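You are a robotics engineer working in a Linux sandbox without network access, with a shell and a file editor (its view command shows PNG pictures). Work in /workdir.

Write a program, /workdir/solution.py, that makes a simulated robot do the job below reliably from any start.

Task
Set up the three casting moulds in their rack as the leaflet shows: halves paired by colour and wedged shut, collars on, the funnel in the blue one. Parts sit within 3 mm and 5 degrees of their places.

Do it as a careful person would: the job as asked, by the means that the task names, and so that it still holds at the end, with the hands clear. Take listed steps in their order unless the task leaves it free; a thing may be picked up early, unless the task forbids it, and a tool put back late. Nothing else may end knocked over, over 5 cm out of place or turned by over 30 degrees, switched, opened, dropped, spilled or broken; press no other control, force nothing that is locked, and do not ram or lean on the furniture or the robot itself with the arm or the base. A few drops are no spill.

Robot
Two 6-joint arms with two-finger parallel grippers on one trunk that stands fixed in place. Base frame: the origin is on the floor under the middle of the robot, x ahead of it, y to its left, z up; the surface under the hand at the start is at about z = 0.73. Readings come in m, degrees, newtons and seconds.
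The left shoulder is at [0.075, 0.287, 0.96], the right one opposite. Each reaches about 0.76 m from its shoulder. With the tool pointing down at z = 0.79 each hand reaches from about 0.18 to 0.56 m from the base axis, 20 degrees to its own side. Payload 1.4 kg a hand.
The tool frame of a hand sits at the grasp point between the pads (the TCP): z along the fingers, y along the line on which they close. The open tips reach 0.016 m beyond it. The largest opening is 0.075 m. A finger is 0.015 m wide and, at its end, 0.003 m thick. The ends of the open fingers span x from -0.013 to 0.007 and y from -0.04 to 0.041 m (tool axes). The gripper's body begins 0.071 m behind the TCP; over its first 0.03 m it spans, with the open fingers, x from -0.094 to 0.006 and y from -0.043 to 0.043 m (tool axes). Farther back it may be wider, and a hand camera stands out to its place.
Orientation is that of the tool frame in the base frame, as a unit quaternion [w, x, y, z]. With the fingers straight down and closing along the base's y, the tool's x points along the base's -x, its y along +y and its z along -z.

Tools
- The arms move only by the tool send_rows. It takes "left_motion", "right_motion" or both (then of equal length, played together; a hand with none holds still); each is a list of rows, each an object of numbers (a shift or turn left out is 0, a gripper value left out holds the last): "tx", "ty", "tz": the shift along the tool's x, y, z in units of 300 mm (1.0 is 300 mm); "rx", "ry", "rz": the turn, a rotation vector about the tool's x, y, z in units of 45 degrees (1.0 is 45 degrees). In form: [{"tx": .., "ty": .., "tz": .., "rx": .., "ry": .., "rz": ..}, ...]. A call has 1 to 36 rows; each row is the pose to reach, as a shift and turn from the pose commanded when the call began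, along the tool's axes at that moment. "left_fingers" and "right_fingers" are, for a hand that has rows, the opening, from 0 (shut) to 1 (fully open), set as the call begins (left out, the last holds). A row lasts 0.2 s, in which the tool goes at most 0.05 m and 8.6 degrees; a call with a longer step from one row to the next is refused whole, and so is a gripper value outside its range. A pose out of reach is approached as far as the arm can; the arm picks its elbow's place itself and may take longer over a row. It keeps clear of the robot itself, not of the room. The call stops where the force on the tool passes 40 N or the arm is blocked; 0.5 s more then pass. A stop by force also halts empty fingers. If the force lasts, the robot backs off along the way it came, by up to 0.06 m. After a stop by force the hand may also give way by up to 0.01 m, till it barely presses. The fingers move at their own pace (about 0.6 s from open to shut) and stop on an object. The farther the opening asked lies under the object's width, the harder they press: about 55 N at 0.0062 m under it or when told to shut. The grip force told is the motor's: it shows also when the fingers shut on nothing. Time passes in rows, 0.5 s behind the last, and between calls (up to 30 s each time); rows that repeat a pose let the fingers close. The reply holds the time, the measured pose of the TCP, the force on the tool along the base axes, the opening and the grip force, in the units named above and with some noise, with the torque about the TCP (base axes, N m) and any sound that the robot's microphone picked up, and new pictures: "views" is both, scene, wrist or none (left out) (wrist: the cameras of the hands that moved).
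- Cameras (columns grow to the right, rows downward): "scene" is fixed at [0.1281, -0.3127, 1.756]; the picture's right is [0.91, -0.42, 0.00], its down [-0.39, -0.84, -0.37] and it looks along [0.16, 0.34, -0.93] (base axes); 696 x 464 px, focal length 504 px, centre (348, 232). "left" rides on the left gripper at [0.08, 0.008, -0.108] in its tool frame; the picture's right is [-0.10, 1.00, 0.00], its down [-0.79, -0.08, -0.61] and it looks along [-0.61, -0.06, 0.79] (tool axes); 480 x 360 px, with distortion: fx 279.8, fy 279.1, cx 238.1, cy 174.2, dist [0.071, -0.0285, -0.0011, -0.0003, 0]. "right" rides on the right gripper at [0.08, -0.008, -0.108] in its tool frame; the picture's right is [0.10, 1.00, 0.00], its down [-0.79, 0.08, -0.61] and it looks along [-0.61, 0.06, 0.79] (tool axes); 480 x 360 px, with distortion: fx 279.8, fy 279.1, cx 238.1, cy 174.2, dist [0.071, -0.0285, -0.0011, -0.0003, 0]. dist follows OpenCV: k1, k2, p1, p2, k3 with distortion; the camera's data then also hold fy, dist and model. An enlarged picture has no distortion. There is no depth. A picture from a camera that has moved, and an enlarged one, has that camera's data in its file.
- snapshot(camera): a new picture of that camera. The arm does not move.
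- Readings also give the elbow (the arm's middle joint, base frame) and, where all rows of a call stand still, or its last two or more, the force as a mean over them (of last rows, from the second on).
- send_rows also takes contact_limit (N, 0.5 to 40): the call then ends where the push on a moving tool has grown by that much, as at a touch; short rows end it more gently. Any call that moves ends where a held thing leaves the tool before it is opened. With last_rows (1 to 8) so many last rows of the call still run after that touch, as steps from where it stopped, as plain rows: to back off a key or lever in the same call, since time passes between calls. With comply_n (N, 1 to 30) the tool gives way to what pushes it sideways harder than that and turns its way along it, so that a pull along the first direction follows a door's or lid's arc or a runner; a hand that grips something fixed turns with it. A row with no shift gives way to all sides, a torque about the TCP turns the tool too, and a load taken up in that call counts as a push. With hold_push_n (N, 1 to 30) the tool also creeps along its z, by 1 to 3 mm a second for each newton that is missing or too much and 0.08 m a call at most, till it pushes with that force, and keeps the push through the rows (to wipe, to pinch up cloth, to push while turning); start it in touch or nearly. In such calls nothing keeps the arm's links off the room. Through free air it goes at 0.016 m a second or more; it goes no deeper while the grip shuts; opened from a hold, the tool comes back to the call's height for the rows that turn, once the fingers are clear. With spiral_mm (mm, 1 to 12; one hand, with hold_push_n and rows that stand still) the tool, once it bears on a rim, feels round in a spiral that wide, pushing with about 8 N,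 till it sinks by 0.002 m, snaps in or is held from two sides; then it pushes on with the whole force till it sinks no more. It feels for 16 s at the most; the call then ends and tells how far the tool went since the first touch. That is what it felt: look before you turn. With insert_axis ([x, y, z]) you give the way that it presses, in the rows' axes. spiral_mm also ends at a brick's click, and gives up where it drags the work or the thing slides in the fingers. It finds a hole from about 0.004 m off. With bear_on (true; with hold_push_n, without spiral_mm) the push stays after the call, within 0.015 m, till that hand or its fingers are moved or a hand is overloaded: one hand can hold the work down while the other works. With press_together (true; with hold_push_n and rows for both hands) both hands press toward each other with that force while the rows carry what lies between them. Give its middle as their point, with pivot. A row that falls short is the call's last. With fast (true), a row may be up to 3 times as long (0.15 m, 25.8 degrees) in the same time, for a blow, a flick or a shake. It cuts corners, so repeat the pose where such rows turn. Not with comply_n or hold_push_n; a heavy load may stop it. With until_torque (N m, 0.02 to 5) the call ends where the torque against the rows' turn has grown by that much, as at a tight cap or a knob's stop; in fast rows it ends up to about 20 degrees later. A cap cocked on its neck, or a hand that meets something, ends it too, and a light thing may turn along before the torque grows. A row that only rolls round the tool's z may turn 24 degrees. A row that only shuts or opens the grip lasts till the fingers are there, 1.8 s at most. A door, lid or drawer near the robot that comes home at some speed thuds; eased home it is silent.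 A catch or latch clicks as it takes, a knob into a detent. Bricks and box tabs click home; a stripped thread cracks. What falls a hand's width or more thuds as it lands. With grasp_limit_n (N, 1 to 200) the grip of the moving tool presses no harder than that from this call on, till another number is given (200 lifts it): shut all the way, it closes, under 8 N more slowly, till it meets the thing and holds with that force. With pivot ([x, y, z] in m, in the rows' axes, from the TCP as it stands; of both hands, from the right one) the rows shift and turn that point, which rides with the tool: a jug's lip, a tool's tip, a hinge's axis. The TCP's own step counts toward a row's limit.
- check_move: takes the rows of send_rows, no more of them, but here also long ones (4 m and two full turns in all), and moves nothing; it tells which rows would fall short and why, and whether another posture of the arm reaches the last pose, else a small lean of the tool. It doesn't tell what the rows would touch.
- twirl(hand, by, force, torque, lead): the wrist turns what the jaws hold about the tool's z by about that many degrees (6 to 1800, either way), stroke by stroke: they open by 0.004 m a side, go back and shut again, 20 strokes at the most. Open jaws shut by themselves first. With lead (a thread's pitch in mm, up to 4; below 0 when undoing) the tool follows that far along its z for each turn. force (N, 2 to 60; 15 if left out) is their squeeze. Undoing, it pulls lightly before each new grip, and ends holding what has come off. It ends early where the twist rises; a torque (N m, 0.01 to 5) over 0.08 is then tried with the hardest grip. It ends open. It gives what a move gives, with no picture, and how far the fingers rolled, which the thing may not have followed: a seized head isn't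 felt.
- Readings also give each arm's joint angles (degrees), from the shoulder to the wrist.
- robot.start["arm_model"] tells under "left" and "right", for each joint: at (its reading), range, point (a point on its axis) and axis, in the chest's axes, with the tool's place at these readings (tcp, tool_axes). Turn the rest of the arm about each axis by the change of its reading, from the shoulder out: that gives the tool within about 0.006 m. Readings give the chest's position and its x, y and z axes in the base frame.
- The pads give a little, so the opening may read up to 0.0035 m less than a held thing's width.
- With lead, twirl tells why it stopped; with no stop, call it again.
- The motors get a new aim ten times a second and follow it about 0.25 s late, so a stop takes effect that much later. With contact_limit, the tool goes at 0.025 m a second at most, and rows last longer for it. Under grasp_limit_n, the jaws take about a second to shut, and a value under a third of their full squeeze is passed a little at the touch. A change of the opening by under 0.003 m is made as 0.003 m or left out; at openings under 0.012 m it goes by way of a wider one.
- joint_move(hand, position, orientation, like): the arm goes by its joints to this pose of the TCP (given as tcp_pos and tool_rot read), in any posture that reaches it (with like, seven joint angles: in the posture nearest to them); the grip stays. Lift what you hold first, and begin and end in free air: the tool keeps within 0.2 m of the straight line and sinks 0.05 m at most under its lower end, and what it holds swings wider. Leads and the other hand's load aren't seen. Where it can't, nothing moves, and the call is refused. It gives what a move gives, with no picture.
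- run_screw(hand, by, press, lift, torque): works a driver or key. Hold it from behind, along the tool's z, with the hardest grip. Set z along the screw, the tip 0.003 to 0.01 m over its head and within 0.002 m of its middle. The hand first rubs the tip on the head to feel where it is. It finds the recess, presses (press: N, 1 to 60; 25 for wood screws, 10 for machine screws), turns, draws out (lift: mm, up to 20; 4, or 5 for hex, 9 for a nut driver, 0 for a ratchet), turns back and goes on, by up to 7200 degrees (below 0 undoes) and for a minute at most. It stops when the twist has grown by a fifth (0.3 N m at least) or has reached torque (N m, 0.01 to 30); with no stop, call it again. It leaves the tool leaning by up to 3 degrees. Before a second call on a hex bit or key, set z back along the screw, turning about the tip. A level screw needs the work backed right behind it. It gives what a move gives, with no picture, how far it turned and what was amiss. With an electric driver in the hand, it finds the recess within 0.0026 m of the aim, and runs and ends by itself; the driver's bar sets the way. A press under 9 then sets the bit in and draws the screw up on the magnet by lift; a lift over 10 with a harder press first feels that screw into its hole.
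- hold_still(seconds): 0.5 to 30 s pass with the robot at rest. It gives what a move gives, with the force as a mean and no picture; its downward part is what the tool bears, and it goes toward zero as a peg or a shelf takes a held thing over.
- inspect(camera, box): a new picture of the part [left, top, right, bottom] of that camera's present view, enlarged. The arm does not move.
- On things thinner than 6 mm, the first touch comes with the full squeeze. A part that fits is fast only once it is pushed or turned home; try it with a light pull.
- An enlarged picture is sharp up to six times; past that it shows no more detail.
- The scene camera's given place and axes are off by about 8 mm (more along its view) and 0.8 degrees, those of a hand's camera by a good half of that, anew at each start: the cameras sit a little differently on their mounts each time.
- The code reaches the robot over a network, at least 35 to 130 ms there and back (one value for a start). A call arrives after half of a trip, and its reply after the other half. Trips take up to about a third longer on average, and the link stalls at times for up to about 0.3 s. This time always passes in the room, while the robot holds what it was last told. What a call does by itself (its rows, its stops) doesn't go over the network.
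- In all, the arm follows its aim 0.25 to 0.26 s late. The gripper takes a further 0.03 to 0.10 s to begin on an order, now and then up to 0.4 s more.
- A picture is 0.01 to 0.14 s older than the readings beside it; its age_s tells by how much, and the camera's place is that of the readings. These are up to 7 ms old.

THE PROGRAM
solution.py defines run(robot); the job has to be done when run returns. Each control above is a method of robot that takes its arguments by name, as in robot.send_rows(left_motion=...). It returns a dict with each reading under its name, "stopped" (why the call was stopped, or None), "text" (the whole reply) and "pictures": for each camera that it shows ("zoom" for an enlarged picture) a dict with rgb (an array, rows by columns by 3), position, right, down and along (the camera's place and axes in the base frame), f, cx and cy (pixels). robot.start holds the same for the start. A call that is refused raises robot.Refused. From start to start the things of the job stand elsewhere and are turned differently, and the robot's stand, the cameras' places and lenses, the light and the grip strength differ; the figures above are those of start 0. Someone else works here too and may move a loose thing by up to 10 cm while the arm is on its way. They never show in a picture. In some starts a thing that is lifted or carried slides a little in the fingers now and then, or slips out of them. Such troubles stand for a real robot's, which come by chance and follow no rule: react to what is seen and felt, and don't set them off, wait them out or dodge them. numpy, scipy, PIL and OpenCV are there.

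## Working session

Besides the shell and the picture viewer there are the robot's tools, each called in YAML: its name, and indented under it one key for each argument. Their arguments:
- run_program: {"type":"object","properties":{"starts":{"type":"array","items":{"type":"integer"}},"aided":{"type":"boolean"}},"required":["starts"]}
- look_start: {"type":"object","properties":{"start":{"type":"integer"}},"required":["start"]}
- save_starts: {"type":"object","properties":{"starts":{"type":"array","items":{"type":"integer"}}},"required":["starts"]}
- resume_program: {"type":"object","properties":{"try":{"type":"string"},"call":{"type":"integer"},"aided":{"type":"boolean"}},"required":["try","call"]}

Start 0 reads:
time_s: 0.0
left_tcp_pos: [0.2595, 0.0811, 1.0048]
left_tool_rot: [-0.001, 0.002, 1.0, -0.003]
left_ft_force: [-0.1, 0.4, -0.3]
left_torque: [0.02, -0.01, 0.01]
left_opening: 0.075
left_grasp_force: 0.1
left_joint angles: [41.8, 12.3, 0.0, 85.3, 82.3, 89.7, 41.6]
left_elbow: [0.1172, 0.2488, 1.218]
right_tcp_pos: [0.3059, -0.1359, 0.9792]
right_tool_rot: [0.004, -0.001, 1.0, 0.0]
right_ft_force: [0.5, -0.7, -0.2]
right_torque: [0.01, -0.01, -0.03]
right_opening: 0.075
right_grasp_force: 0.1
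right_joint angles: [29.7, 12.9, 0.0, 90.2, 76.5, 90.3, 29.5]
right_elbow: [0.1291, -0.2611, 1.2171]
chest position: [0.0001, 0.0001, 0.96]
chest axes: [[1.0, 0.0, 0.0], [0.0, 1.0, 0.0], [0.0, 0.0, 1.0]]
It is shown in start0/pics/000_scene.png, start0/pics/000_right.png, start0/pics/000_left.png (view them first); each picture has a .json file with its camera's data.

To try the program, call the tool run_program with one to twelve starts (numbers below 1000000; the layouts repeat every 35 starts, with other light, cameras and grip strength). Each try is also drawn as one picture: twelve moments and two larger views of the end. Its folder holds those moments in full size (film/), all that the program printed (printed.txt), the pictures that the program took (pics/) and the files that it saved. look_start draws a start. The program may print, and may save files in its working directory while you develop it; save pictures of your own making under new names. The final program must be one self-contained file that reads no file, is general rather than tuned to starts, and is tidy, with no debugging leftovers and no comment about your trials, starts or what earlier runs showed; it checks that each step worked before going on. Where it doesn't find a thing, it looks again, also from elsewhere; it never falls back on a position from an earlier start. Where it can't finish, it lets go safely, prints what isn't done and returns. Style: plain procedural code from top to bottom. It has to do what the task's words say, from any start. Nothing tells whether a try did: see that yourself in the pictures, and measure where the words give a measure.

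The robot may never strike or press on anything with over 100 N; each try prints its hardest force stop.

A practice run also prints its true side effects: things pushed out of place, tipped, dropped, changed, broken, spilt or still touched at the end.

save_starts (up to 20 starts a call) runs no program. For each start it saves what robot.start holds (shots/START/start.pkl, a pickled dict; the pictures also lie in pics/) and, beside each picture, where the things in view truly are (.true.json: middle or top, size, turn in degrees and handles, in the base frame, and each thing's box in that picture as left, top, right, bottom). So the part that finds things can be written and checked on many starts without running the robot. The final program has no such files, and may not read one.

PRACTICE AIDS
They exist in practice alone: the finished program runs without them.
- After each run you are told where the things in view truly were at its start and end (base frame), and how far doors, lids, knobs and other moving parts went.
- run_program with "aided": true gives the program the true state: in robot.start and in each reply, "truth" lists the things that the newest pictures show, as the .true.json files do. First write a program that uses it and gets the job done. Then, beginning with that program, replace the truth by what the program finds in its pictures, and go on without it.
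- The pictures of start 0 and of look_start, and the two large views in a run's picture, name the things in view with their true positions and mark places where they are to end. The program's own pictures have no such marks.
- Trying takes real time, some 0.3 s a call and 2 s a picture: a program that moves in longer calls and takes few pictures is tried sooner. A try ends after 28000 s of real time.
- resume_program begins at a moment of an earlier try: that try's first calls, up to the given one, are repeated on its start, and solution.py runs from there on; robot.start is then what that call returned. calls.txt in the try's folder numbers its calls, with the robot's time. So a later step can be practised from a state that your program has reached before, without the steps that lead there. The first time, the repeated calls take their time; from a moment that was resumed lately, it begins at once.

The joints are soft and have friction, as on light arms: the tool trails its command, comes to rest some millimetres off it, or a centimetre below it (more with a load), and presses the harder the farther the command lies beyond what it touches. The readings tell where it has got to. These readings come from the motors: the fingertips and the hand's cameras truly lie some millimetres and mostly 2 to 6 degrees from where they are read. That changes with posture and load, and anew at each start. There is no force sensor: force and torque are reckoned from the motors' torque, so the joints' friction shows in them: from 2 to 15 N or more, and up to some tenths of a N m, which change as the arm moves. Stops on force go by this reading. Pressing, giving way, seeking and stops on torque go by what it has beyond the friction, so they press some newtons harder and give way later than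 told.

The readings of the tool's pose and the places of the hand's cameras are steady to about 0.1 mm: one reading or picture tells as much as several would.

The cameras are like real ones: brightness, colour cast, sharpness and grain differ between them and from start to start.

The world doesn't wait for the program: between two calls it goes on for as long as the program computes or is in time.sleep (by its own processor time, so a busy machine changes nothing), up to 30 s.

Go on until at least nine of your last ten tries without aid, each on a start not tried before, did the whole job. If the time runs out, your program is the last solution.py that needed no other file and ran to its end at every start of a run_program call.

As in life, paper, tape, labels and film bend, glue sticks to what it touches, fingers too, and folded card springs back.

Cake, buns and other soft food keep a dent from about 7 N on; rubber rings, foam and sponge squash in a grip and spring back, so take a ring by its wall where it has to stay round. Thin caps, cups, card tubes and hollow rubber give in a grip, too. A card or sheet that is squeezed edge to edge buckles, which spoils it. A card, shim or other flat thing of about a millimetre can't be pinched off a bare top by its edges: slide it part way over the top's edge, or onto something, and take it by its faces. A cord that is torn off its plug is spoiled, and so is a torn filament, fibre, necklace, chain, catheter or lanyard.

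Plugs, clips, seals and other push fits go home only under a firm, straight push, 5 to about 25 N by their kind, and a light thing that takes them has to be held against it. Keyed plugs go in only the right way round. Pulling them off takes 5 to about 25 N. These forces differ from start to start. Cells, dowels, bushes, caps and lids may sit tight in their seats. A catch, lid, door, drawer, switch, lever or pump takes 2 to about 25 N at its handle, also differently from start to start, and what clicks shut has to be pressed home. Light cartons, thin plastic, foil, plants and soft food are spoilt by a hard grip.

```bash
cd /workdir; ls -laR . | head -50; cat start0/pics/*.json; nproc; free -g; python3 -V
```

```text
.:
total 16
drwxr-xr-x  4 agent agent 4096 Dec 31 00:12 .
drwxr-xr-x 22 root  root  4096 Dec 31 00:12 ..
drwxr-xr-x  2 agent agent 4096 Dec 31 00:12 pics
drwxr-xr-x  3 agent agent 4096 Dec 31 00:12 start0

./pics:
total 8
drwxr-xr-x 2 agent agent 4096 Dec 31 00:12 .
drwxr-xr-x 4 agent agent 4096 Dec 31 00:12 ..

./start0:
total 12
drwxr-xr-x 3 agent agent 4096 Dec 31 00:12 .
drwxr-xr-x 4 agent agent 4096 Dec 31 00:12 ..
drwxr-xr-x 2 agent agent 4096 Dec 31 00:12 pics

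./start0/pics:
total 988
drwxr-xr-x 2 agent agent   4096 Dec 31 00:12 .
drwxr-xr-x 3 agent agent   4096 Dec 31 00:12 ..
-rw-r--r-- 1 agent agent    275 Jan  1  1970 000_left.json
-rw-r--r-- 1 agent agent 221630 Jan  1  1970 000_left.png
-rw-r--r-- 1 agent agent    276 Jan  1  1970 000_right.json
-rw-r--r-- 1 agent agent 284200 Jan  1  1970 000_right.png
-rw-r--r-- 1 agent agent    195 Jan  1  1970 000_scene.json
-rw-r--r-- 1 agent agent 477118 Jan  1  1970 000_scene.png
{"position": [0.1798, 0.0892, 1.1138], "right": [0.0993, 0.995, -0.0062], "down": [0.789, -0.075, 0.6099], "along": [0.6063, -0.0654, -0.7925], "f": 279.8, "cx": 238.1, "cy": 174.2, "fy": 279.1, "dist": [0.071, -0.0285, -0.0011, -0.0003, 0], "model": "radial", "age_s": 0.05}{"position": [0.2242, -0.1441, 1.0865], "right": [-0.101, 0.9949, -0.0011], "down": [0.7823, 0.08, 0.6178], "along": [0.6147, 0.0616, -0.7863], "f": 279.8, "cx": 238.1, "cy": 174.2, "fy": 279.1, "dist": [0.071, -0.0285, -0.0011, -0.0003, 0], "model": "radial", "age_s": 0.026}{"position": [0.1281, -0.3127, 1.756], "right": [0.9066, -0.422, 0.0], "down": [-0.392, -0.8421, -0.3703], "along": [0.1563, 0.3357, -0.9289], "f": 503.7, "cx": 348.0, "cy": 232.0, "age_s": 0.03}2
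               total        used        free      shared  buff/cache   available
Mem:               3           0           3           0           0           3
Swap:              0           0           0
Python 3.13.15
```

View /workdir/start0/pics/000_scene.png

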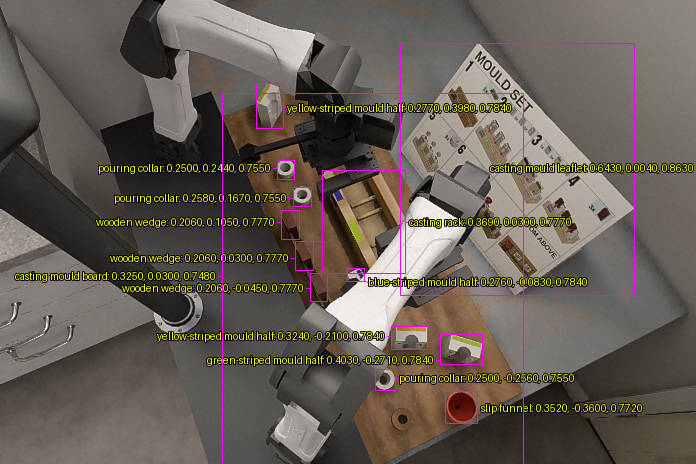

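View /workdir/start0/pics/000_right.png

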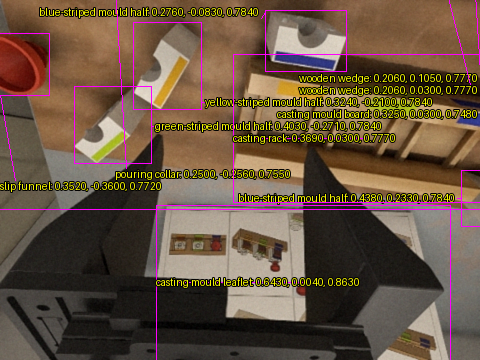

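View /workdir/start0/pics/000_left.png

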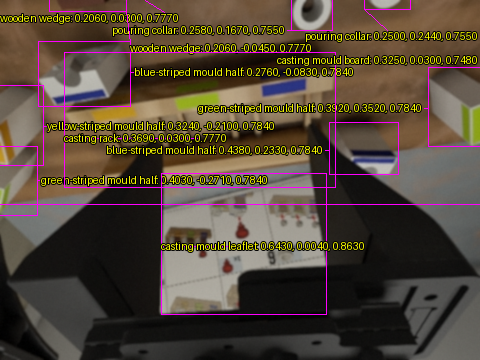

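save_starts:
  starts: [0,1,2,3,4,5,6,7,8,9,10,11,12,13,14,15,16,17,18,19]

```text
shots/0: start.pkl, pics/000_scene.true.json, pics/000_right.true.json, pics/000_left.true.json
shots/1: start.pkl, pics/000_scene.true.json, pics/000_right.true.json, pics/000_left.true.json
shots/2: start.pkl, pics/000_scene.true.json, pics/000_right.true.json, pics/000_left.true.json
shots/3: start.pkl, pics/000_scene.true.json, pics/000_right.true.json, pics/000_left.true.json
shots/4: start.pkl, pics/000_scene.true.json, pics/000_right.true.json, pics/000_left.true.json
shots/5: start.pkl, pics/000_scene.true.json, pics/000_right.true.json, pics/000_left.true.json
shots/6: start.pkl, pics/000_scene.true.json, pics/000_right.true.json, pics/000_left.true.json
shots/7: start.pkl, pics/000_scene.true.json, pics/000_right.true.json, pics/000_left.true.json
shots/8: start.pkl, pics/000_scene.true.json, pics/000_right.true.json, pics/000_left.true.json
shots/9: start.pkl, pics/000_scene.true.json, pics/000_right.true.json, pics/000_left.true.json
shots/10: start.pkl, pics/000_scene.true.json, pics/000_right.true.json, pics/000_left.true.json
shots/11: start.pkl, pics/000_scene.true.json, pics/000_right.true.json, pics/000_left.true.json
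shots/12: start.pkl, pics/000_scene.true.json, pics/000_right.true.json, pics/000_left.true.json
shots/13: start.pkl, pics/000_scene.true.json, pics/000_right.true.json, pics/000_left.true.json
shots/14: start.pkl, pics/000_scene.true.json, pics/000_right.true.json, pics/000_left.true.json
shots/15: start.pkl, pics/000_scene.true.json, pics/000_right.true.json, pics/000_left.true.json
shots/16: start.pkl, pics/000_scene.true.json, pics/000_right.true.json, pics/000_left.true.json
shots/17: start.pkl, pics/000_scene.true.json, pics/000_right.true.json, pics/000_left.true.json
shots/18: start.pkl, pics/000_scene.true.json, pics/000_right.true.json, pics/000_left.true.json
shots/19: start.pkl, pics/000_scene.true.json, pics/000_right.true.json, pics/000_left.true.json
```

look_start:
  start: 1

```text
time_s: 0.0
left_tcp_pos: [0.2754, 0.4437, 0.999]
left_tool_rot: [0.0, -0.002, 1.0, 0.007]
left_ft_force: [0.6, -0.1, 0.4]
left_torque: [0.02, 0.0, -0.02]
left_opening: 0.075
left_grasp_force: 0.1
left_joint angles: [-28.6, 5.1, 0.0, 95.0, 79.6, 90.7, -28.4]
left_elbow: [0.0979, 0.3212, 1.2229]
right_tcp_pos: [0.3397, -0.1984, 0.9789]
right_tool_rot: [-0.003, -0.001, 1.0, 0.003]
right_ft_force: [0.4, -0.3, -0.5]
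right_torque: [-0.01, 0.01, 0.01]
right_opening: 0.075
right_grasp_force: 0.1
right_joint angles: [17.3, 14.9, 0.0, 87.9, 77.4, 89.7, 17.2]
right_elbow: [0.1439, -0.2741, 1.2151]
chest position: [0.0, -0.0001, 0.96]
chest axes: [[1.0, -0.0002, 0.0], [0.0002, 1.0, 0.0], [0.0, 0.0, 1.0]]
pictures: runs/002_start1/pics/000_scene.png, runs/002_start1/pics/000_right.png, runs/002_start1/pics/000_left.png
```

```bash
cd /workdir; cat shots/0/pics/000_scene.true.json; echo; python3 -c "
import pickle
d=pickle.load(open('shots/0/start.pkl','rb'))
for k,v in d.items():
    if k=='pictures':
        for c,p in v.items(): print(c,{a:(b if a!='rgb' else b.shape) for a,b in p.items()})
    else: print(k,v)
"; pip list 2>/dev/null
```

```text
{"time_s": 0.0, "things": [{"name": "blue-striped mould half", "centre": [0.438, 0.233, 0.784], "size": [0.058, 0.031, 0.085], "yaw": 79.0, "tilt": 0, "foot_top_z": [0.742, 0.827]}, {"name": "blue-striped mould half", "centre": [0.276, -0.083, 0.784], "size": [0.058, 0.031, 0.085], "yaw": -89.0, "tilt": 0, "foot_top_z": [0.742, 0.827], "box": [347, 268, 364, 281]}, {"name": "wooden wedge", "centre": [0.206, 0.105, 0.777], "size": [0.04, 0.018, 0.07], "yaw": -90.0, "tilt": 0, "foot_top_z": [0.742, 0.812], "box": [281, 210, 299, 239]}, {"name": "pouring collar", "centre": [0.25, 0.244, 0.755], "size": [0.039, 0.039, 0.026], "yaw": -77.0, "tilt": 0, "foot_top_z": [0.742, 0.768], "box": [277, 160, 294, 179]}, {"name": "green-striped mould half", "centre": [0.392, 0.352, 0.784], "size": [0.058, 0.031, 0.085], "yaw": -159.0, "tilt": 0, "foot_top_z": [0.742, 0.827]}, {"name": "green-striped mould half", "centre": [0.403, -0.271, 0.784], "size": [0.058, 0.031, 0.085], "yaw": -42.0, "tilt": 0, "foot_top_z": [0.742, 0.827], "box": [440, 334, 482, 364]},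 {"name": "wooden wedge", "centre": [0.206, 0.03, 0.777], "size": [0.04, 0.018, 0.07], "yaw": -90.0, "tilt": 0, "foot_top_z": [0.742, 0.812], "box": [295, 241, 313, 270]}, {"name": "pouring collar", "centre": [0.258, 0.167, 0.755], "size": [0.039, 0.039, 0.026], "yaw": 140.0, "tilt": 0, "foot_top_z": [0.742, 0.768], "box": [293, 187, 311, 206]}, {"name": "yellow-striped mould half", "centre": [0.277, 0.398, 0.784], "size": [0.058, 0.031, 0.085], "yaw": 41.0, "tilt": 0, "foot_top_z": [0.742, 0.827], "box": [256, 83, 283, 128]}, {"name": "yellow-striped mould half", "centre": [0.324, -0.21, 0.784], "size": [0.058, 0.031, 0.085], "yaw": -27.0, "tilt": 0, "foot_top_z": [0.742, 0.827], "box": [391, 326, 427, 349]}, {"name": "wooden wedge", "centre": [0.206, -0.045, 0.777], "size": [0.04, 0.018, 0.07], "yaw": -90.0, "tilt": 0, "foot_top_z": [0.742, 0.812], "box": [310, 273, 327, 301]}, {"name": "pouring collar", "centre": [0.25, -0.256, 0.755], "size": [0.039, 0.039, 0.026], "yaw": -115.0, "tilt": 0, "foot_top_z": [0.742, 0.768], "box": [375, 369, 395, 390]}, {"name": "slip funnel", "centre": [0.352, -0.36, 0.772], "size": [0.056, 0.056, 0.06], "yaw": 59.0, "tilt": 0, "foot_top_z": [0.742, 0.802], "box": [445, 391, 477, 423]}, {"name": "casting rack", "centre": [0.369, 0.03, 0.777], "size": [0.31, 0.112, 0.07], "yaw": -90.0, "tilt": 0, "foot_top_z": [0.742, 0.812], "box": [322, 170, 405, 273]}, {"name": "casting mould board", "centre": [0.325, 0.03, 0.748], "size": [0.84, 0.33, 0.036], "yaw": -90.0, "tilt": 0, "foot_top_z": [0.73, 0.766], "box": [222, 93, 523, 464]}, {"name": "casting mould leaflet", "centre": [0.643, 0.004, 0.863], "size": [0.42, 0.193, 0.265], "yaw": -81.0, "tilt": 0, "foot_top_z": [0.73, 0.995], "box": [400, 43, 634, 295]}]}
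stopped None
text time_s: 0.0
left_tcp_pos: [0.2595, 0.0811, 1.0048]
left_tool_rot: [-0.001, 0.002, 1.0, -0.003]
left_ft_force: [-0.1, 0.4, -0.3]
left_torque: [0.02, -0.01, 0.01]
left_opening: 0.075
left_grasp_force: 0.1
left_joint angles: [41.8, 12.3, 0.0, 85.3, 82.3, 89.7, 41.6]
left_elbow: [0.1172, 0.2488, 1.218]
right_tcp_pos: [0.3059, -0.1359, 0.9792]
right_tool_rot: [0.004, -0.001, 1.0, 0.0]
right_ft_force: [0.5, -0.7, -0.2]
right_torque: [0.01, -0.01, -0.03]
right_opening: 0.075
right_grasp_force: 0.1
right_joint angles: [29.7, 12.9, 0.0, 90.2, 76.5, 90.3, 29.5]
right_elbow: [0.1291, -0.2611, 1.2171]
chest position: [0.0001, 0.0001, 0.96]
chest axes: [[1.0, 0.0, 0.0], [0.0, 1.0, 0.0], [0.0, 0.0, 1.0]]
time_s 0.0
left_tcp_pos [0.2595, 0.0811, 1.0048]
left_tool_rot [-0.001, 0.002, 1.0, -0.003]
left_ft_force [-0.1, 0.4, -0.3]
left_torque [0.02, -0.01, 0.01]
left_opening 0.075
left_grasp_force 0.1
left_joint angles [41.8, 12.3, 0.0, 85.3, 82.3, 89.7, 41.6]
left_elbow [0.1172, 0.2488, 1.218]
right_tcp_pos [0.3059, -0.1359, 0.9792]
right_tool_rot [0.004, -0.001, 1.0, 0.0]
right_ft_force [0.5, -0.7, -0.2]
right_torque [0.01, -0.01, -0.03]
right_opening 0.075
right_grasp_force 0.1
right_joint angles [29.7, 12.9, 0.0, 90.2, 76.5, 90.3, 29.5]
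right_elbow [0.1291, -0.2611, 1.2171]
chest position [0.0001, 0.0001, 0.96]
chest axes [[1.0, 0.0, 0.0], [0.0, 1.0, 0.0], [0.0, 0.0, 1.0]]
scene {'position': array([ 0.1281, -0.3127,  1.756 ]), 'right': array([ 0.9066, -0.422 ,  0.    ]), 'down': array([-0.392 , -0.8421, -0.3703]), 'along': array([ 0.1563,  0.3357, -0.9289]), 'f': 503.7, 'cx': 348.0, 'cy': 232.0, 'age_s': 0.03, 'rgb': (464, 696, 3)}
right {'position': array([ 0.2242, -0.1441,  1.0865]), 'right': array([-0.101 ,  0.9949, -0.0011]), 'down': array([0.7823, 0.08  , 0.6178]), 'along': array([ 0.6147,  0.0616, -0.7863]), 'f': 279.8, 'cx': 238.1, 'cy': 174.2, 'fy': 279.1, 'dist': array([ 0.071 , -0.0285, -0.0011, -0.0003,  0.    ]), 'model': 'radial', 'age_s': 0.026, 'rgb': (360, 480, 3)}
left {'position': array([0.1798, 0.0892, 1.1138]), 'right': array([ 0.0993,  0.995 , -0.0062]), 'down': array([ 0.789 , -0.075 ,  0.6099]), 'along': array([ 0.6063, -0.0654, -0.7925]), 'f': 279.8, 'cx': 238.1, 'cy': 174.2, 'fy': 279.1, 'dist': array([ 0.071 , -0.0285, -0.0011, -0.0003,  0.    ]), 'model': 'radial', 'age_s': 0.05, 'rgb': (360, 480, 3)}
arm_model {'left': {'at': [41.8, 12.3, 0.0, 85.32, 82.25, 89.65, 41.64], 'range': [[-148.0, 173.0], [-88.0, 118.0], [0.0, 0.0], [2.0, 175.0], [-88.0, 88.0], [2.0, 178.0], [-118.0, 118.0]], 'point': [[0.06, 0.3, -0.0409], [0.0749, 0.2867, 0.0], [0.0749, 0.2867, 0.0], [0.1168, 0.2492, 0.2579], [0.3038, 0.082, 0.285], [0.3334, 0.0556, 0.2111], [0.3038, 0.0817, 0.1757]], 'axis': [[0.0, 0.0, -1.0], [0.6665, 0.7455, 0.0], [0.0, 0.0, 0.0], [0.6665, 0.7455, 0.0], [0.6665, 0.7455, 0.0], [0.7455, -0.6665, 0.0023], [0.0023, 0.0061, 1.0]], 'slides': [False, False, False, False, False, False, False], 'tcp': [0.2595, 0.081, 0.0448], 'tool_axes': [[-1.0, 0.0028, 0.0023], [0.0028, 1.0, -0.0061],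 [-0.0023, -0.0061, -1.0]]}, 'right': {'at': [29.65, 12.93, 0.0, 90.21, 76.46, 90.25, 29.51], 'range': [[-148.0, 173.0], [-88.0, 118.0], [0.0, 0.0], [2.0, 175.0], [-88.0, 88.0], [2.0, 178.0], [-118.0, 118.0]], 'point': [[0.06, -0.3, -0.0409], [0.0774, -0.2901, 0.0], [0.0774, -0.2901, 0.0], [0.1287, -0.2608, 0.2573], [0.3479, -0.1361, 0.26], [0.3827, -0.1163, 0.1863], [0.3487, -0.1358, 0.1507]], 'axis': [[0.0, 0.0, 1.0], [-0.4948, 0.869, 0.0], [0.0, 0.0, 0.0], [-0.4948, 0.869, 0.0], [-0.4948, 0.869, 0.0], [-0.869, -0.4947, -0.007], [0.0083, -0.0004, -1.0]], 'slides': [False, False, False, False, False, False, False], 'tcp': [0.3058, -0.136, 0.0194], 'tool_axes': [[-1.0, -0.0024, -0.0083], [-0.0024, 1.0, -0.0004], [0.0083, -0.0004, -1.0]]}}
```

View /workdir/runs/002_start1/pics/000_scene.png

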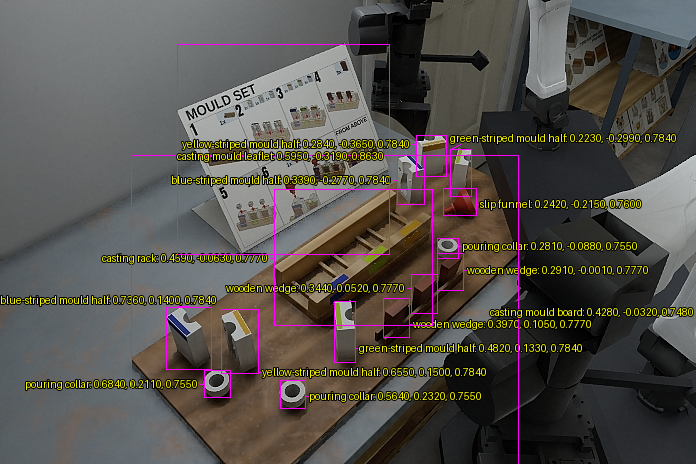

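```bash
cd /workdir; mkdir -p tmp; python3 -c "
import pickle,json,numpy as np
from PIL import Image
for g in range(5):
    im=Image.new('RGB',(696*2,464*2))
    for i in range(4):
        d=pickle.load(open(f'shots/{g*4+i}/start.pkl','rb'))
        im.paste(Image.fromarray(d['pictures']['scene']['rgb']),(696*(i%2),464*(i//2)))
    im.save(f'tmp/scenes{g}.png')
for s in range(20):
    d=pickle.load(open(f'shots/{s}/start.pkl','rb'))
    t=json.load(open(f'shots/{s}/pics/000_scene.true.json'))['things']
    print(s,'cam',d['pictures']['scene']['position'],d['pictures']['scene']['f'],d['pictures']['scene']['rgb'].shape,d['pictures']['left']['rgb'].shape,d['pictures']['left']['f'],d['left_tcp_pos'],d['right_tcp_pos'],d['chest position'])
    for x in t:
        if x['name'] in ('casting rack','casting mould board','casting mould leaflet','slip funnel'): print('    ',x['name'],x['centre'],x['size'],x['yaw'],x['tilt'])
"
```

```text
0 cam [ 0.1281 -0.3127  1.756 ] 503.7 (464, 696, 3) (360, 480, 3) 279.8 [0.2595, 0.0811, 1.0048] [0.3059, -0.1359, 0.9792] [0.0001, 0.0001, 0.96]
     slip funnel [0.352, -0.36, 0.772] [0.056, 0.056, 0.06] 59.0 0
     casting rack [0.369, 0.03, 0.777] [0.31, 0.112, 0.07] -90.0 0
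     casting mould board [0.325, 0.03, 0.748] [0.84, 0.33, 0.036] -90.0 0
     casting mould leaflet [0.643, 0.004, 0.863] [0.42, 0.193, 0.265] -81.0 0
1 cam [0.4886 0.721  1.5399] 576.9 (464, 696, 3) (360, 480, 3) 279.8 [0.2754, 0.4437, 0.999] [0.3397, -0.1984, 0.9789] [0.0, -0.0001, 0.96]
     slip funnel [0.242, -0.215, 0.76] [0.056, 0.056, 0.06] 115.0 65
     casting rack [0.459, -0.063, 0.777] [0.31, 0.112, 0.07] -135.0 0
     casting mould board [0.428, -0.032, 0.748] [0.84, 0.33, 0.036] -135.0 0
     casting mould leaflet [0.595, -0.319, 0.863] [0.42, 0.193, 0.265] -138.0 0
2 cam [-0.3994 -0.82    2.1793] 637.4 (464, 696, 3) (360, 480, 3) 279.8 [0.2859, 0.1717, 1.0128] [0.2551, -0.0933, 1.0191] [-0.0001, 0.0002, 0.9601]
     slip funnel [0.25, -0.335, 0.773] [0.056, 0.056, 0.06] -90.0 0
     casting rack [0.369, 0.03, 0.777] [0.31, 0.112, 0.07] -90.0 0
     casting mould board [0.325, 0.03, 0.748] [0.84, 0.33, 0.036] -90.0 0
     casting mould leaflet [0.612, 0.105, 0.863] [0.42, 0.193, 0.265] -92.0 0
3 cam [-0.2239 -0.7272  2.215 ] 637.4 (464, 696, 3) (360, 480, 3) 279.8 [0.3094, 0.4033, 0.9781] [0.2695, 0.0333, 0.9794] [-0.0002, 0.0002, 0.96]
     slip funnel [0.296, -0.13, 0.772] [0.056, 0.056, 0.06] 87.0 0
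     casting rack [0.369, 0.18, 0.777] [0.31, 0.112, 0.07] -90.0 0
     casting mould board [0.325, 0.18, 0.748] [0.84, 0.33, 0.036] -90.0 0
     casting mould leaflet [0.642, 0.082, 0.863] [0.42, 0.193, 0.265] -90.0 0
4 cam [0.2483 0.9129 1.5662] 482.4 (464, 696, 3) (360, 480, 3) 279.8 [0.1567, 0.5495, 0.9779] [0.2732, 0.0013, 0.9796] [-0.0, 0.0001, 0.9598]
     slip funnel [0.408, -0.101, 0.76] [0.056, 0.056, 0.06] -127.0 65
     casting mould board [0.425, 0.28, 0.748] [0.84, 0.33, 0.036] -90.0 0
     casting rack [0.469, 0.28, 0.777] [0.31, 0.112, 0.07] -90.0 0
5 cam [ 0.1539 -0.2274  1.7328] 485.7 (464, 696, 3) (360, 480, 3) 279.8 [0.3096, 0.2391, 0.9773] [0.2674, -0.0568, 1.0126] [-0.0001, -0.0, 0.9599]
     slip funnel [0.287, -0.293, 0.772] [0.056, 0.056, 0.06] 169.0 0
     casting rack [0.369, 0.08, 0.777] [0.31, 0.112, 0.07] -90.0 0
     casting mould board [0.325, 0.08, 0.748] [0.84, 0.33, 0.036] -90.0 0
     casting mould leaflet [0.642, 0.078, 0.863] [0.42, 0.193, 0.265] -82.0 0
6 cam [ 0.2586 -0.7688  1.2313] 523.2 (464, 696, 3) (360, 480, 3) 279.8 [0.3349, 0.2112, 0.9792] [0.2694, -0.0474, 0.9791] [-0.0001, 0.0001, 0.9599]
     slip funnel [0.25, -0.335, 0.773] [0.056, 0.056, 0.06] -90.0 0
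     casting rack [0.369, 0.03, 0.777] [0.31, 0.112, 0.07] -90.0 0
     casting mould board [0.325, 0.03, 0.748] [0.84, 0.33, 0.036] -90.0 0
     casting mould leaflet [0.651, 0.101, 0.863] [0.42, 0.193, 0.265] -79.0 0
7 cam [-0.3294 -0.7106  2.2293] 637.4 (464, 696, 3) (360, 480, 3) 279.8 [0.3024, 0.2556, 1.0221] [0.2719, 0.0067, 0.9786] [0.0, 0.0001, 0.9601]
     slip funnel [0.351, -0.25, 0.772] [0.056, 0.056, 0.06] -158.0 0
     casting rack [0.369, 0.13, 0.777] [0.31, 0.112, 0.07] -90.0 0
     casting mould board [0.325, 0.13, 0.748] [0.84, 0.33, 0.036] -90.0 0
     casting mould leaflet [0.647, 0.106, 0.863] [0.42, 0.193, 0.265] -90.0 0
8 cam [ 0.0478 -0.7075  1.2324] 637.4 (464, 696, 3) (360, 480, 3) 279.8 [0.3102, 0.2421, 0.9782] [0.2683, -0.0525, 1.0055] [0.0, 0.0001, 0.96]
     slip funnel [0.296, -0.247, 0.76] [0.056, 0.056, 0.06] -49.0 65
     casting rack [0.369, 0.08, 0.777] [0.31, 0.112, 0.07] -90.0 0
     casting mould board [0.325, 0.08, 0.748] [0.84, 0.33, 0.036] -90.0 0
     casting mould leaflet [0.617, -0.057, 0.863] [0.42, 0.193, 0.265] -90.0 0
9 cam [ 0.2122 -0.5861  1.4999] 630.1 (464, 696, 3) (360, 480, 3) 279.8 [0.3044, 0.2533, 1.0322] [0.2719, 0.0095, 0.98] [-0.0, 0.0002, 0.9599]
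     slip funnel [0.251, -0.247, 0.772] [0.056, 0.056, 0.06] -126.0 0
     casting rack [0.369, 0.08, 0.777] [0.31, 0.112, 0.07] -90.0 0
     casting mould board [0.325, 0.08, 0.748] [0.84, 0.33, 0.036] -90.0 0
     casting mould leaflet [0.652, 0.087, 0.863] [0.42, 0.193, 0.265] -83.0 0
10 cam [ 0.0969 -0.8264  1.0724] 637.4 (464, 696, 3) (360, 480, 3) 279.8 [0.3098, 0.2455, 1.0311] [0.2697, -0.0469, 0.9793] [0.0, -0.0001, 0.96]
     slip funnel [0.339, -0.32, 0.772] [0.056, 0.056, 0.06] 77.0 0
     casting rack [0.369, 0.08, 0.777] [0.31, 0.112, 0.07] -90.0 0
     casting mould board [0.325, 0.08, 0.748] [0.84, 0.33, 0.036] -90.0 0
     casting mould leaflet [0.604, 0.081, 0.863] [0.42, 0.193, 0.265] -90.0 0
11 cam [ 0.0939 -0.0859  1.779 ] 637.4 (464, 696, 3) (360, 480, 3) 279.8 [0.2828, 0.3307, 0.9781] [0.2716, 0.0059, 0.9798] [0.0, 0.0, 0.9601]
     slip funnel [0.33, -0.253, 0.772] [0.056, 0.056, 0.06] -85.0 0
     casting rack [0.369, 0.13, 0.777] [0.31, 0.112, 0.07] -90.0 0
     casting mould board [0.325, 0.13, 0.748] [0.84, 0.33, 0.036] -90.0 0
     casting mould leaflet [0.648, 0.091, 0.863] [0.42, 0.193, 0.265] -90.0 0
12 cam [0.014  0.021  1.4732] 349.4 (464, 696, 3) (360, 480, 3) 279.8 [0.271, 0.2834, 0.9777] [0.2735, -0.0095, 0.9788] [-0.0, -0.0001, 0.9601]
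     slip funnel [0.268, -0.182, 0.772] [0.056, 0.056, 0.06] 174.0 0
     casting rack [0.369, 0.13, 0.777] [0.31, 0.112, 0.07] -90.0 0
     casting mould board [0.325, 0.13, 0.748] [0.84, 0.33, 0.036] -90.0 0
     casting mould leaflet [0.64, 0.179, 0.863] [0.42, 0.193, 0.265] -100.0 0
13 cam [-0.3776 -1.1686  1.7102] 637.4 (464, 696, 3) (360, 480, 3) 279.8 [0.3222, 0.227, 0.9793] [0.2692, -0.0466, 0.9794] [-0.0001, -0.0002, 0.9599]
     slip funnel [0.329, -0.249, 0.772] [0.056, 0.056, 0.06] 24.0 0
     casting rack [0.369, 0.13, 0.777] [0.31, 0.112, 0.07] -90.0 0
     casting mould board [0.325, 0.13, 0.748] [0.84, 0.33, 0.036] -90.0 0
     casting mould leaflet [0.654, 0.107, 0.863] [0.42, 0.193, 0.265] -92.0 0
14 cam [-0.5511 -1.5785  1.9298] 637.4 (464, 696, 3) (360, 480, 3) 279.8 [0.3377, 0.2083, 0.9788] [0.2725, -0.0241, 0.9796] [0.0001, 0.0001, 0.96]
     slip funnel [0.251, -0.232, 0.772] [0.056, 0.056, 0.06] 7.0 0
     casting rack [0.369, 0.08, 0.777] [0.31, 0.112, 0.07] -90.0 0
     casting mould board [0.325, 0.08, 0.748] [0.84, 0.33, 0.036] -90.0 0
     casting mould leaflet [0.636, 0.111, 0.863] [0.42, 0.193, 0.265] -93.0 0
15 cam [ 0.1157 -0.2993  1.7735] 527.7 (464, 696, 3) (360, 480, 3) 279.8 [0.3225, 0.2293, 1.0075] [0.2651, -0.0698, 0.9786] [-0.0001, -0.0001, 0.9599]
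     slip funnel [0.3, -0.372, 0.772] [0.056, 0.056, 0.06] 151.0 0
     casting rack [0.369, 0.03, 0.777] [0.31, 0.112, 0.07] -90.0 0
     casting mould board [0.325, 0.03, 0.748] [0.84, 0.33, 0.036] -90.0 0
     casting mould leaflet [0.629, -0.035, 0.863] [0.42, 0.193, 0.265] -88.0 0
16 cam [-0.0919 -0.4444  1.9162] 637.4 (464, 696, 3) (360, 480, 3) 279.8 [0.2956, 0.4479, 1.0072] [0.2717, 0.0085, 0.9804] [-0.0001, -0.0, 0.9598]
     slip funnel [0.25, -0.185, 0.773] [0.056, 0.056, 0.06] -90.0 0
     casting rack [0.369, 0.18, 0.777] [0.31, 0.112, 0.07] -90.0 0
     casting mould board [0.325, 0.18, 0.748] [0.84, 0.33, 0.036] -90.0 0
     casting mould leaflet [0.632, 0.27, 0.863] [0.42, 0.193, 0.265] -89.0 0
17 cam [ 0.0925 -0.661   1.1733] 618.9 (464, 696, 3) (360, 480, 3) 279.8 [0.2678, 0.2893, 0.978] [0.272, 0.0105, 0.9795] [-0.0001, -0.0001, 0.9599]
     slip funnel [0.29, -0.208, 0.772] [0.056, 0.056, 0.06] 174.0 0
     casting rack [0.369, 0.18, 0.777] [0.31, 0.112, 0.07] -90.0 0
     casting mould board [0.325, 0.18, 0.748] [0.84, 0.33, 0.036] -90.0 0
     casting mould leaflet [0.643, 0.088, 0.863] [0.42, 0.193, 0.265] -90.0 0
18 cam [0.1233 0.0996 1.8256] 611.2 (464, 696, 3) (360, 480, 3) 279.8 [0.3069, 0.1298, 0.9792] [0.3076, -0.1293, 0.9793] [0.0, 0.0, 0.9599]
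     slip funnel [0.245, -0.262, 0.772] [0.056, 0.056, 0.06] 159.0 0
     casting rack [0.53, -0.063, 0.777] [0.31, 0.112, 0.07] -135.0 0
     casting mould board [0.499, -0.032, 0.748] [0.84, 0.33, 0.036] -135.0 0
19 cam [-0.0556  0.8842  1.3989] 637.4 (464, 696, 3) (360, 480, 3) 279.8 [0.3151, 0.3521, 0.9788] [0.2684, 0.0461, 0.9787] [-0.0001, 0.0002, 0.96]
     slip funnel [0.419, -0.105, 0.772] [0.056, 0.056, 0.06] -149.0 0
     casting rack [0.469, 0.28, 0.777] [0.31, 0.112, 0.07] -90.0 0
     casting mould board [0.425, 0.28, 0.748] [0.84, 0.33, 0.036] -90.0 0
```

save_starts:
  starts: [20,21,22,23,24,25,26,27,28,29,30,31,32,33,34]

```text
shots/20: start.pkl, pics/000_scene.true.json, pics/000_right.true.json, pics/000_left.true.json
shots/21: start.pkl, pics/000_scene.true.json, pics/000_right.true.json, pics/000_left.true.json
shots/22: start.pkl, pics/000_scene.true.json, pics/000_right.true.json, pics/000_left.true.json
shots/23: start.pkl, pics/000_scene.true.json, pics/000_right.true.json, pics/000_left.true.json
shots/24: start.pkl, pics/000_scene.true.json, pics/000_right.true.json, pics/000_left.true.json
shots/25: start.pkl, pics/000_scene.true.json, pics/000_right.true.json, pics/000_left.true.json
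shots/26: start.pkl, pics/000_scene.true.json, pics/000_right.true.json, pics/000_left.true.json
shots/27: start.pkl, pics/000_scene.true.json, pics/000_right.true.json, pics/000_left.true.json
shots/28: start.pkl, pics/000_scene.true.json, pics/000_right.true.json, pics/000_left.true.json
shots/29: start.pkl, pics/000_scene.true.json, pics/000_right.true.json, pics/000_left.true.json
shots/30: start.pkl, pics/000_scene.true.json, pics/000_right.true.json, pics/000_left.true.json
shots/31: start.pkl, pics/000_scene.true.json, pics/000_right.true.json, pics/000_left.true.json
shots/32: start.pkl, pics/000_scene.true.json, pics/000_right.true.json, pics/000_left.true.json
shots/33: start.pkl, pics/000_scene.true.json, pics/000_right.true.json, pics/000_left.true.json
shots/34: start.pkl, pics/000_scene.true.json, pics/000_right.true.json, pics/000_left.true.json
```

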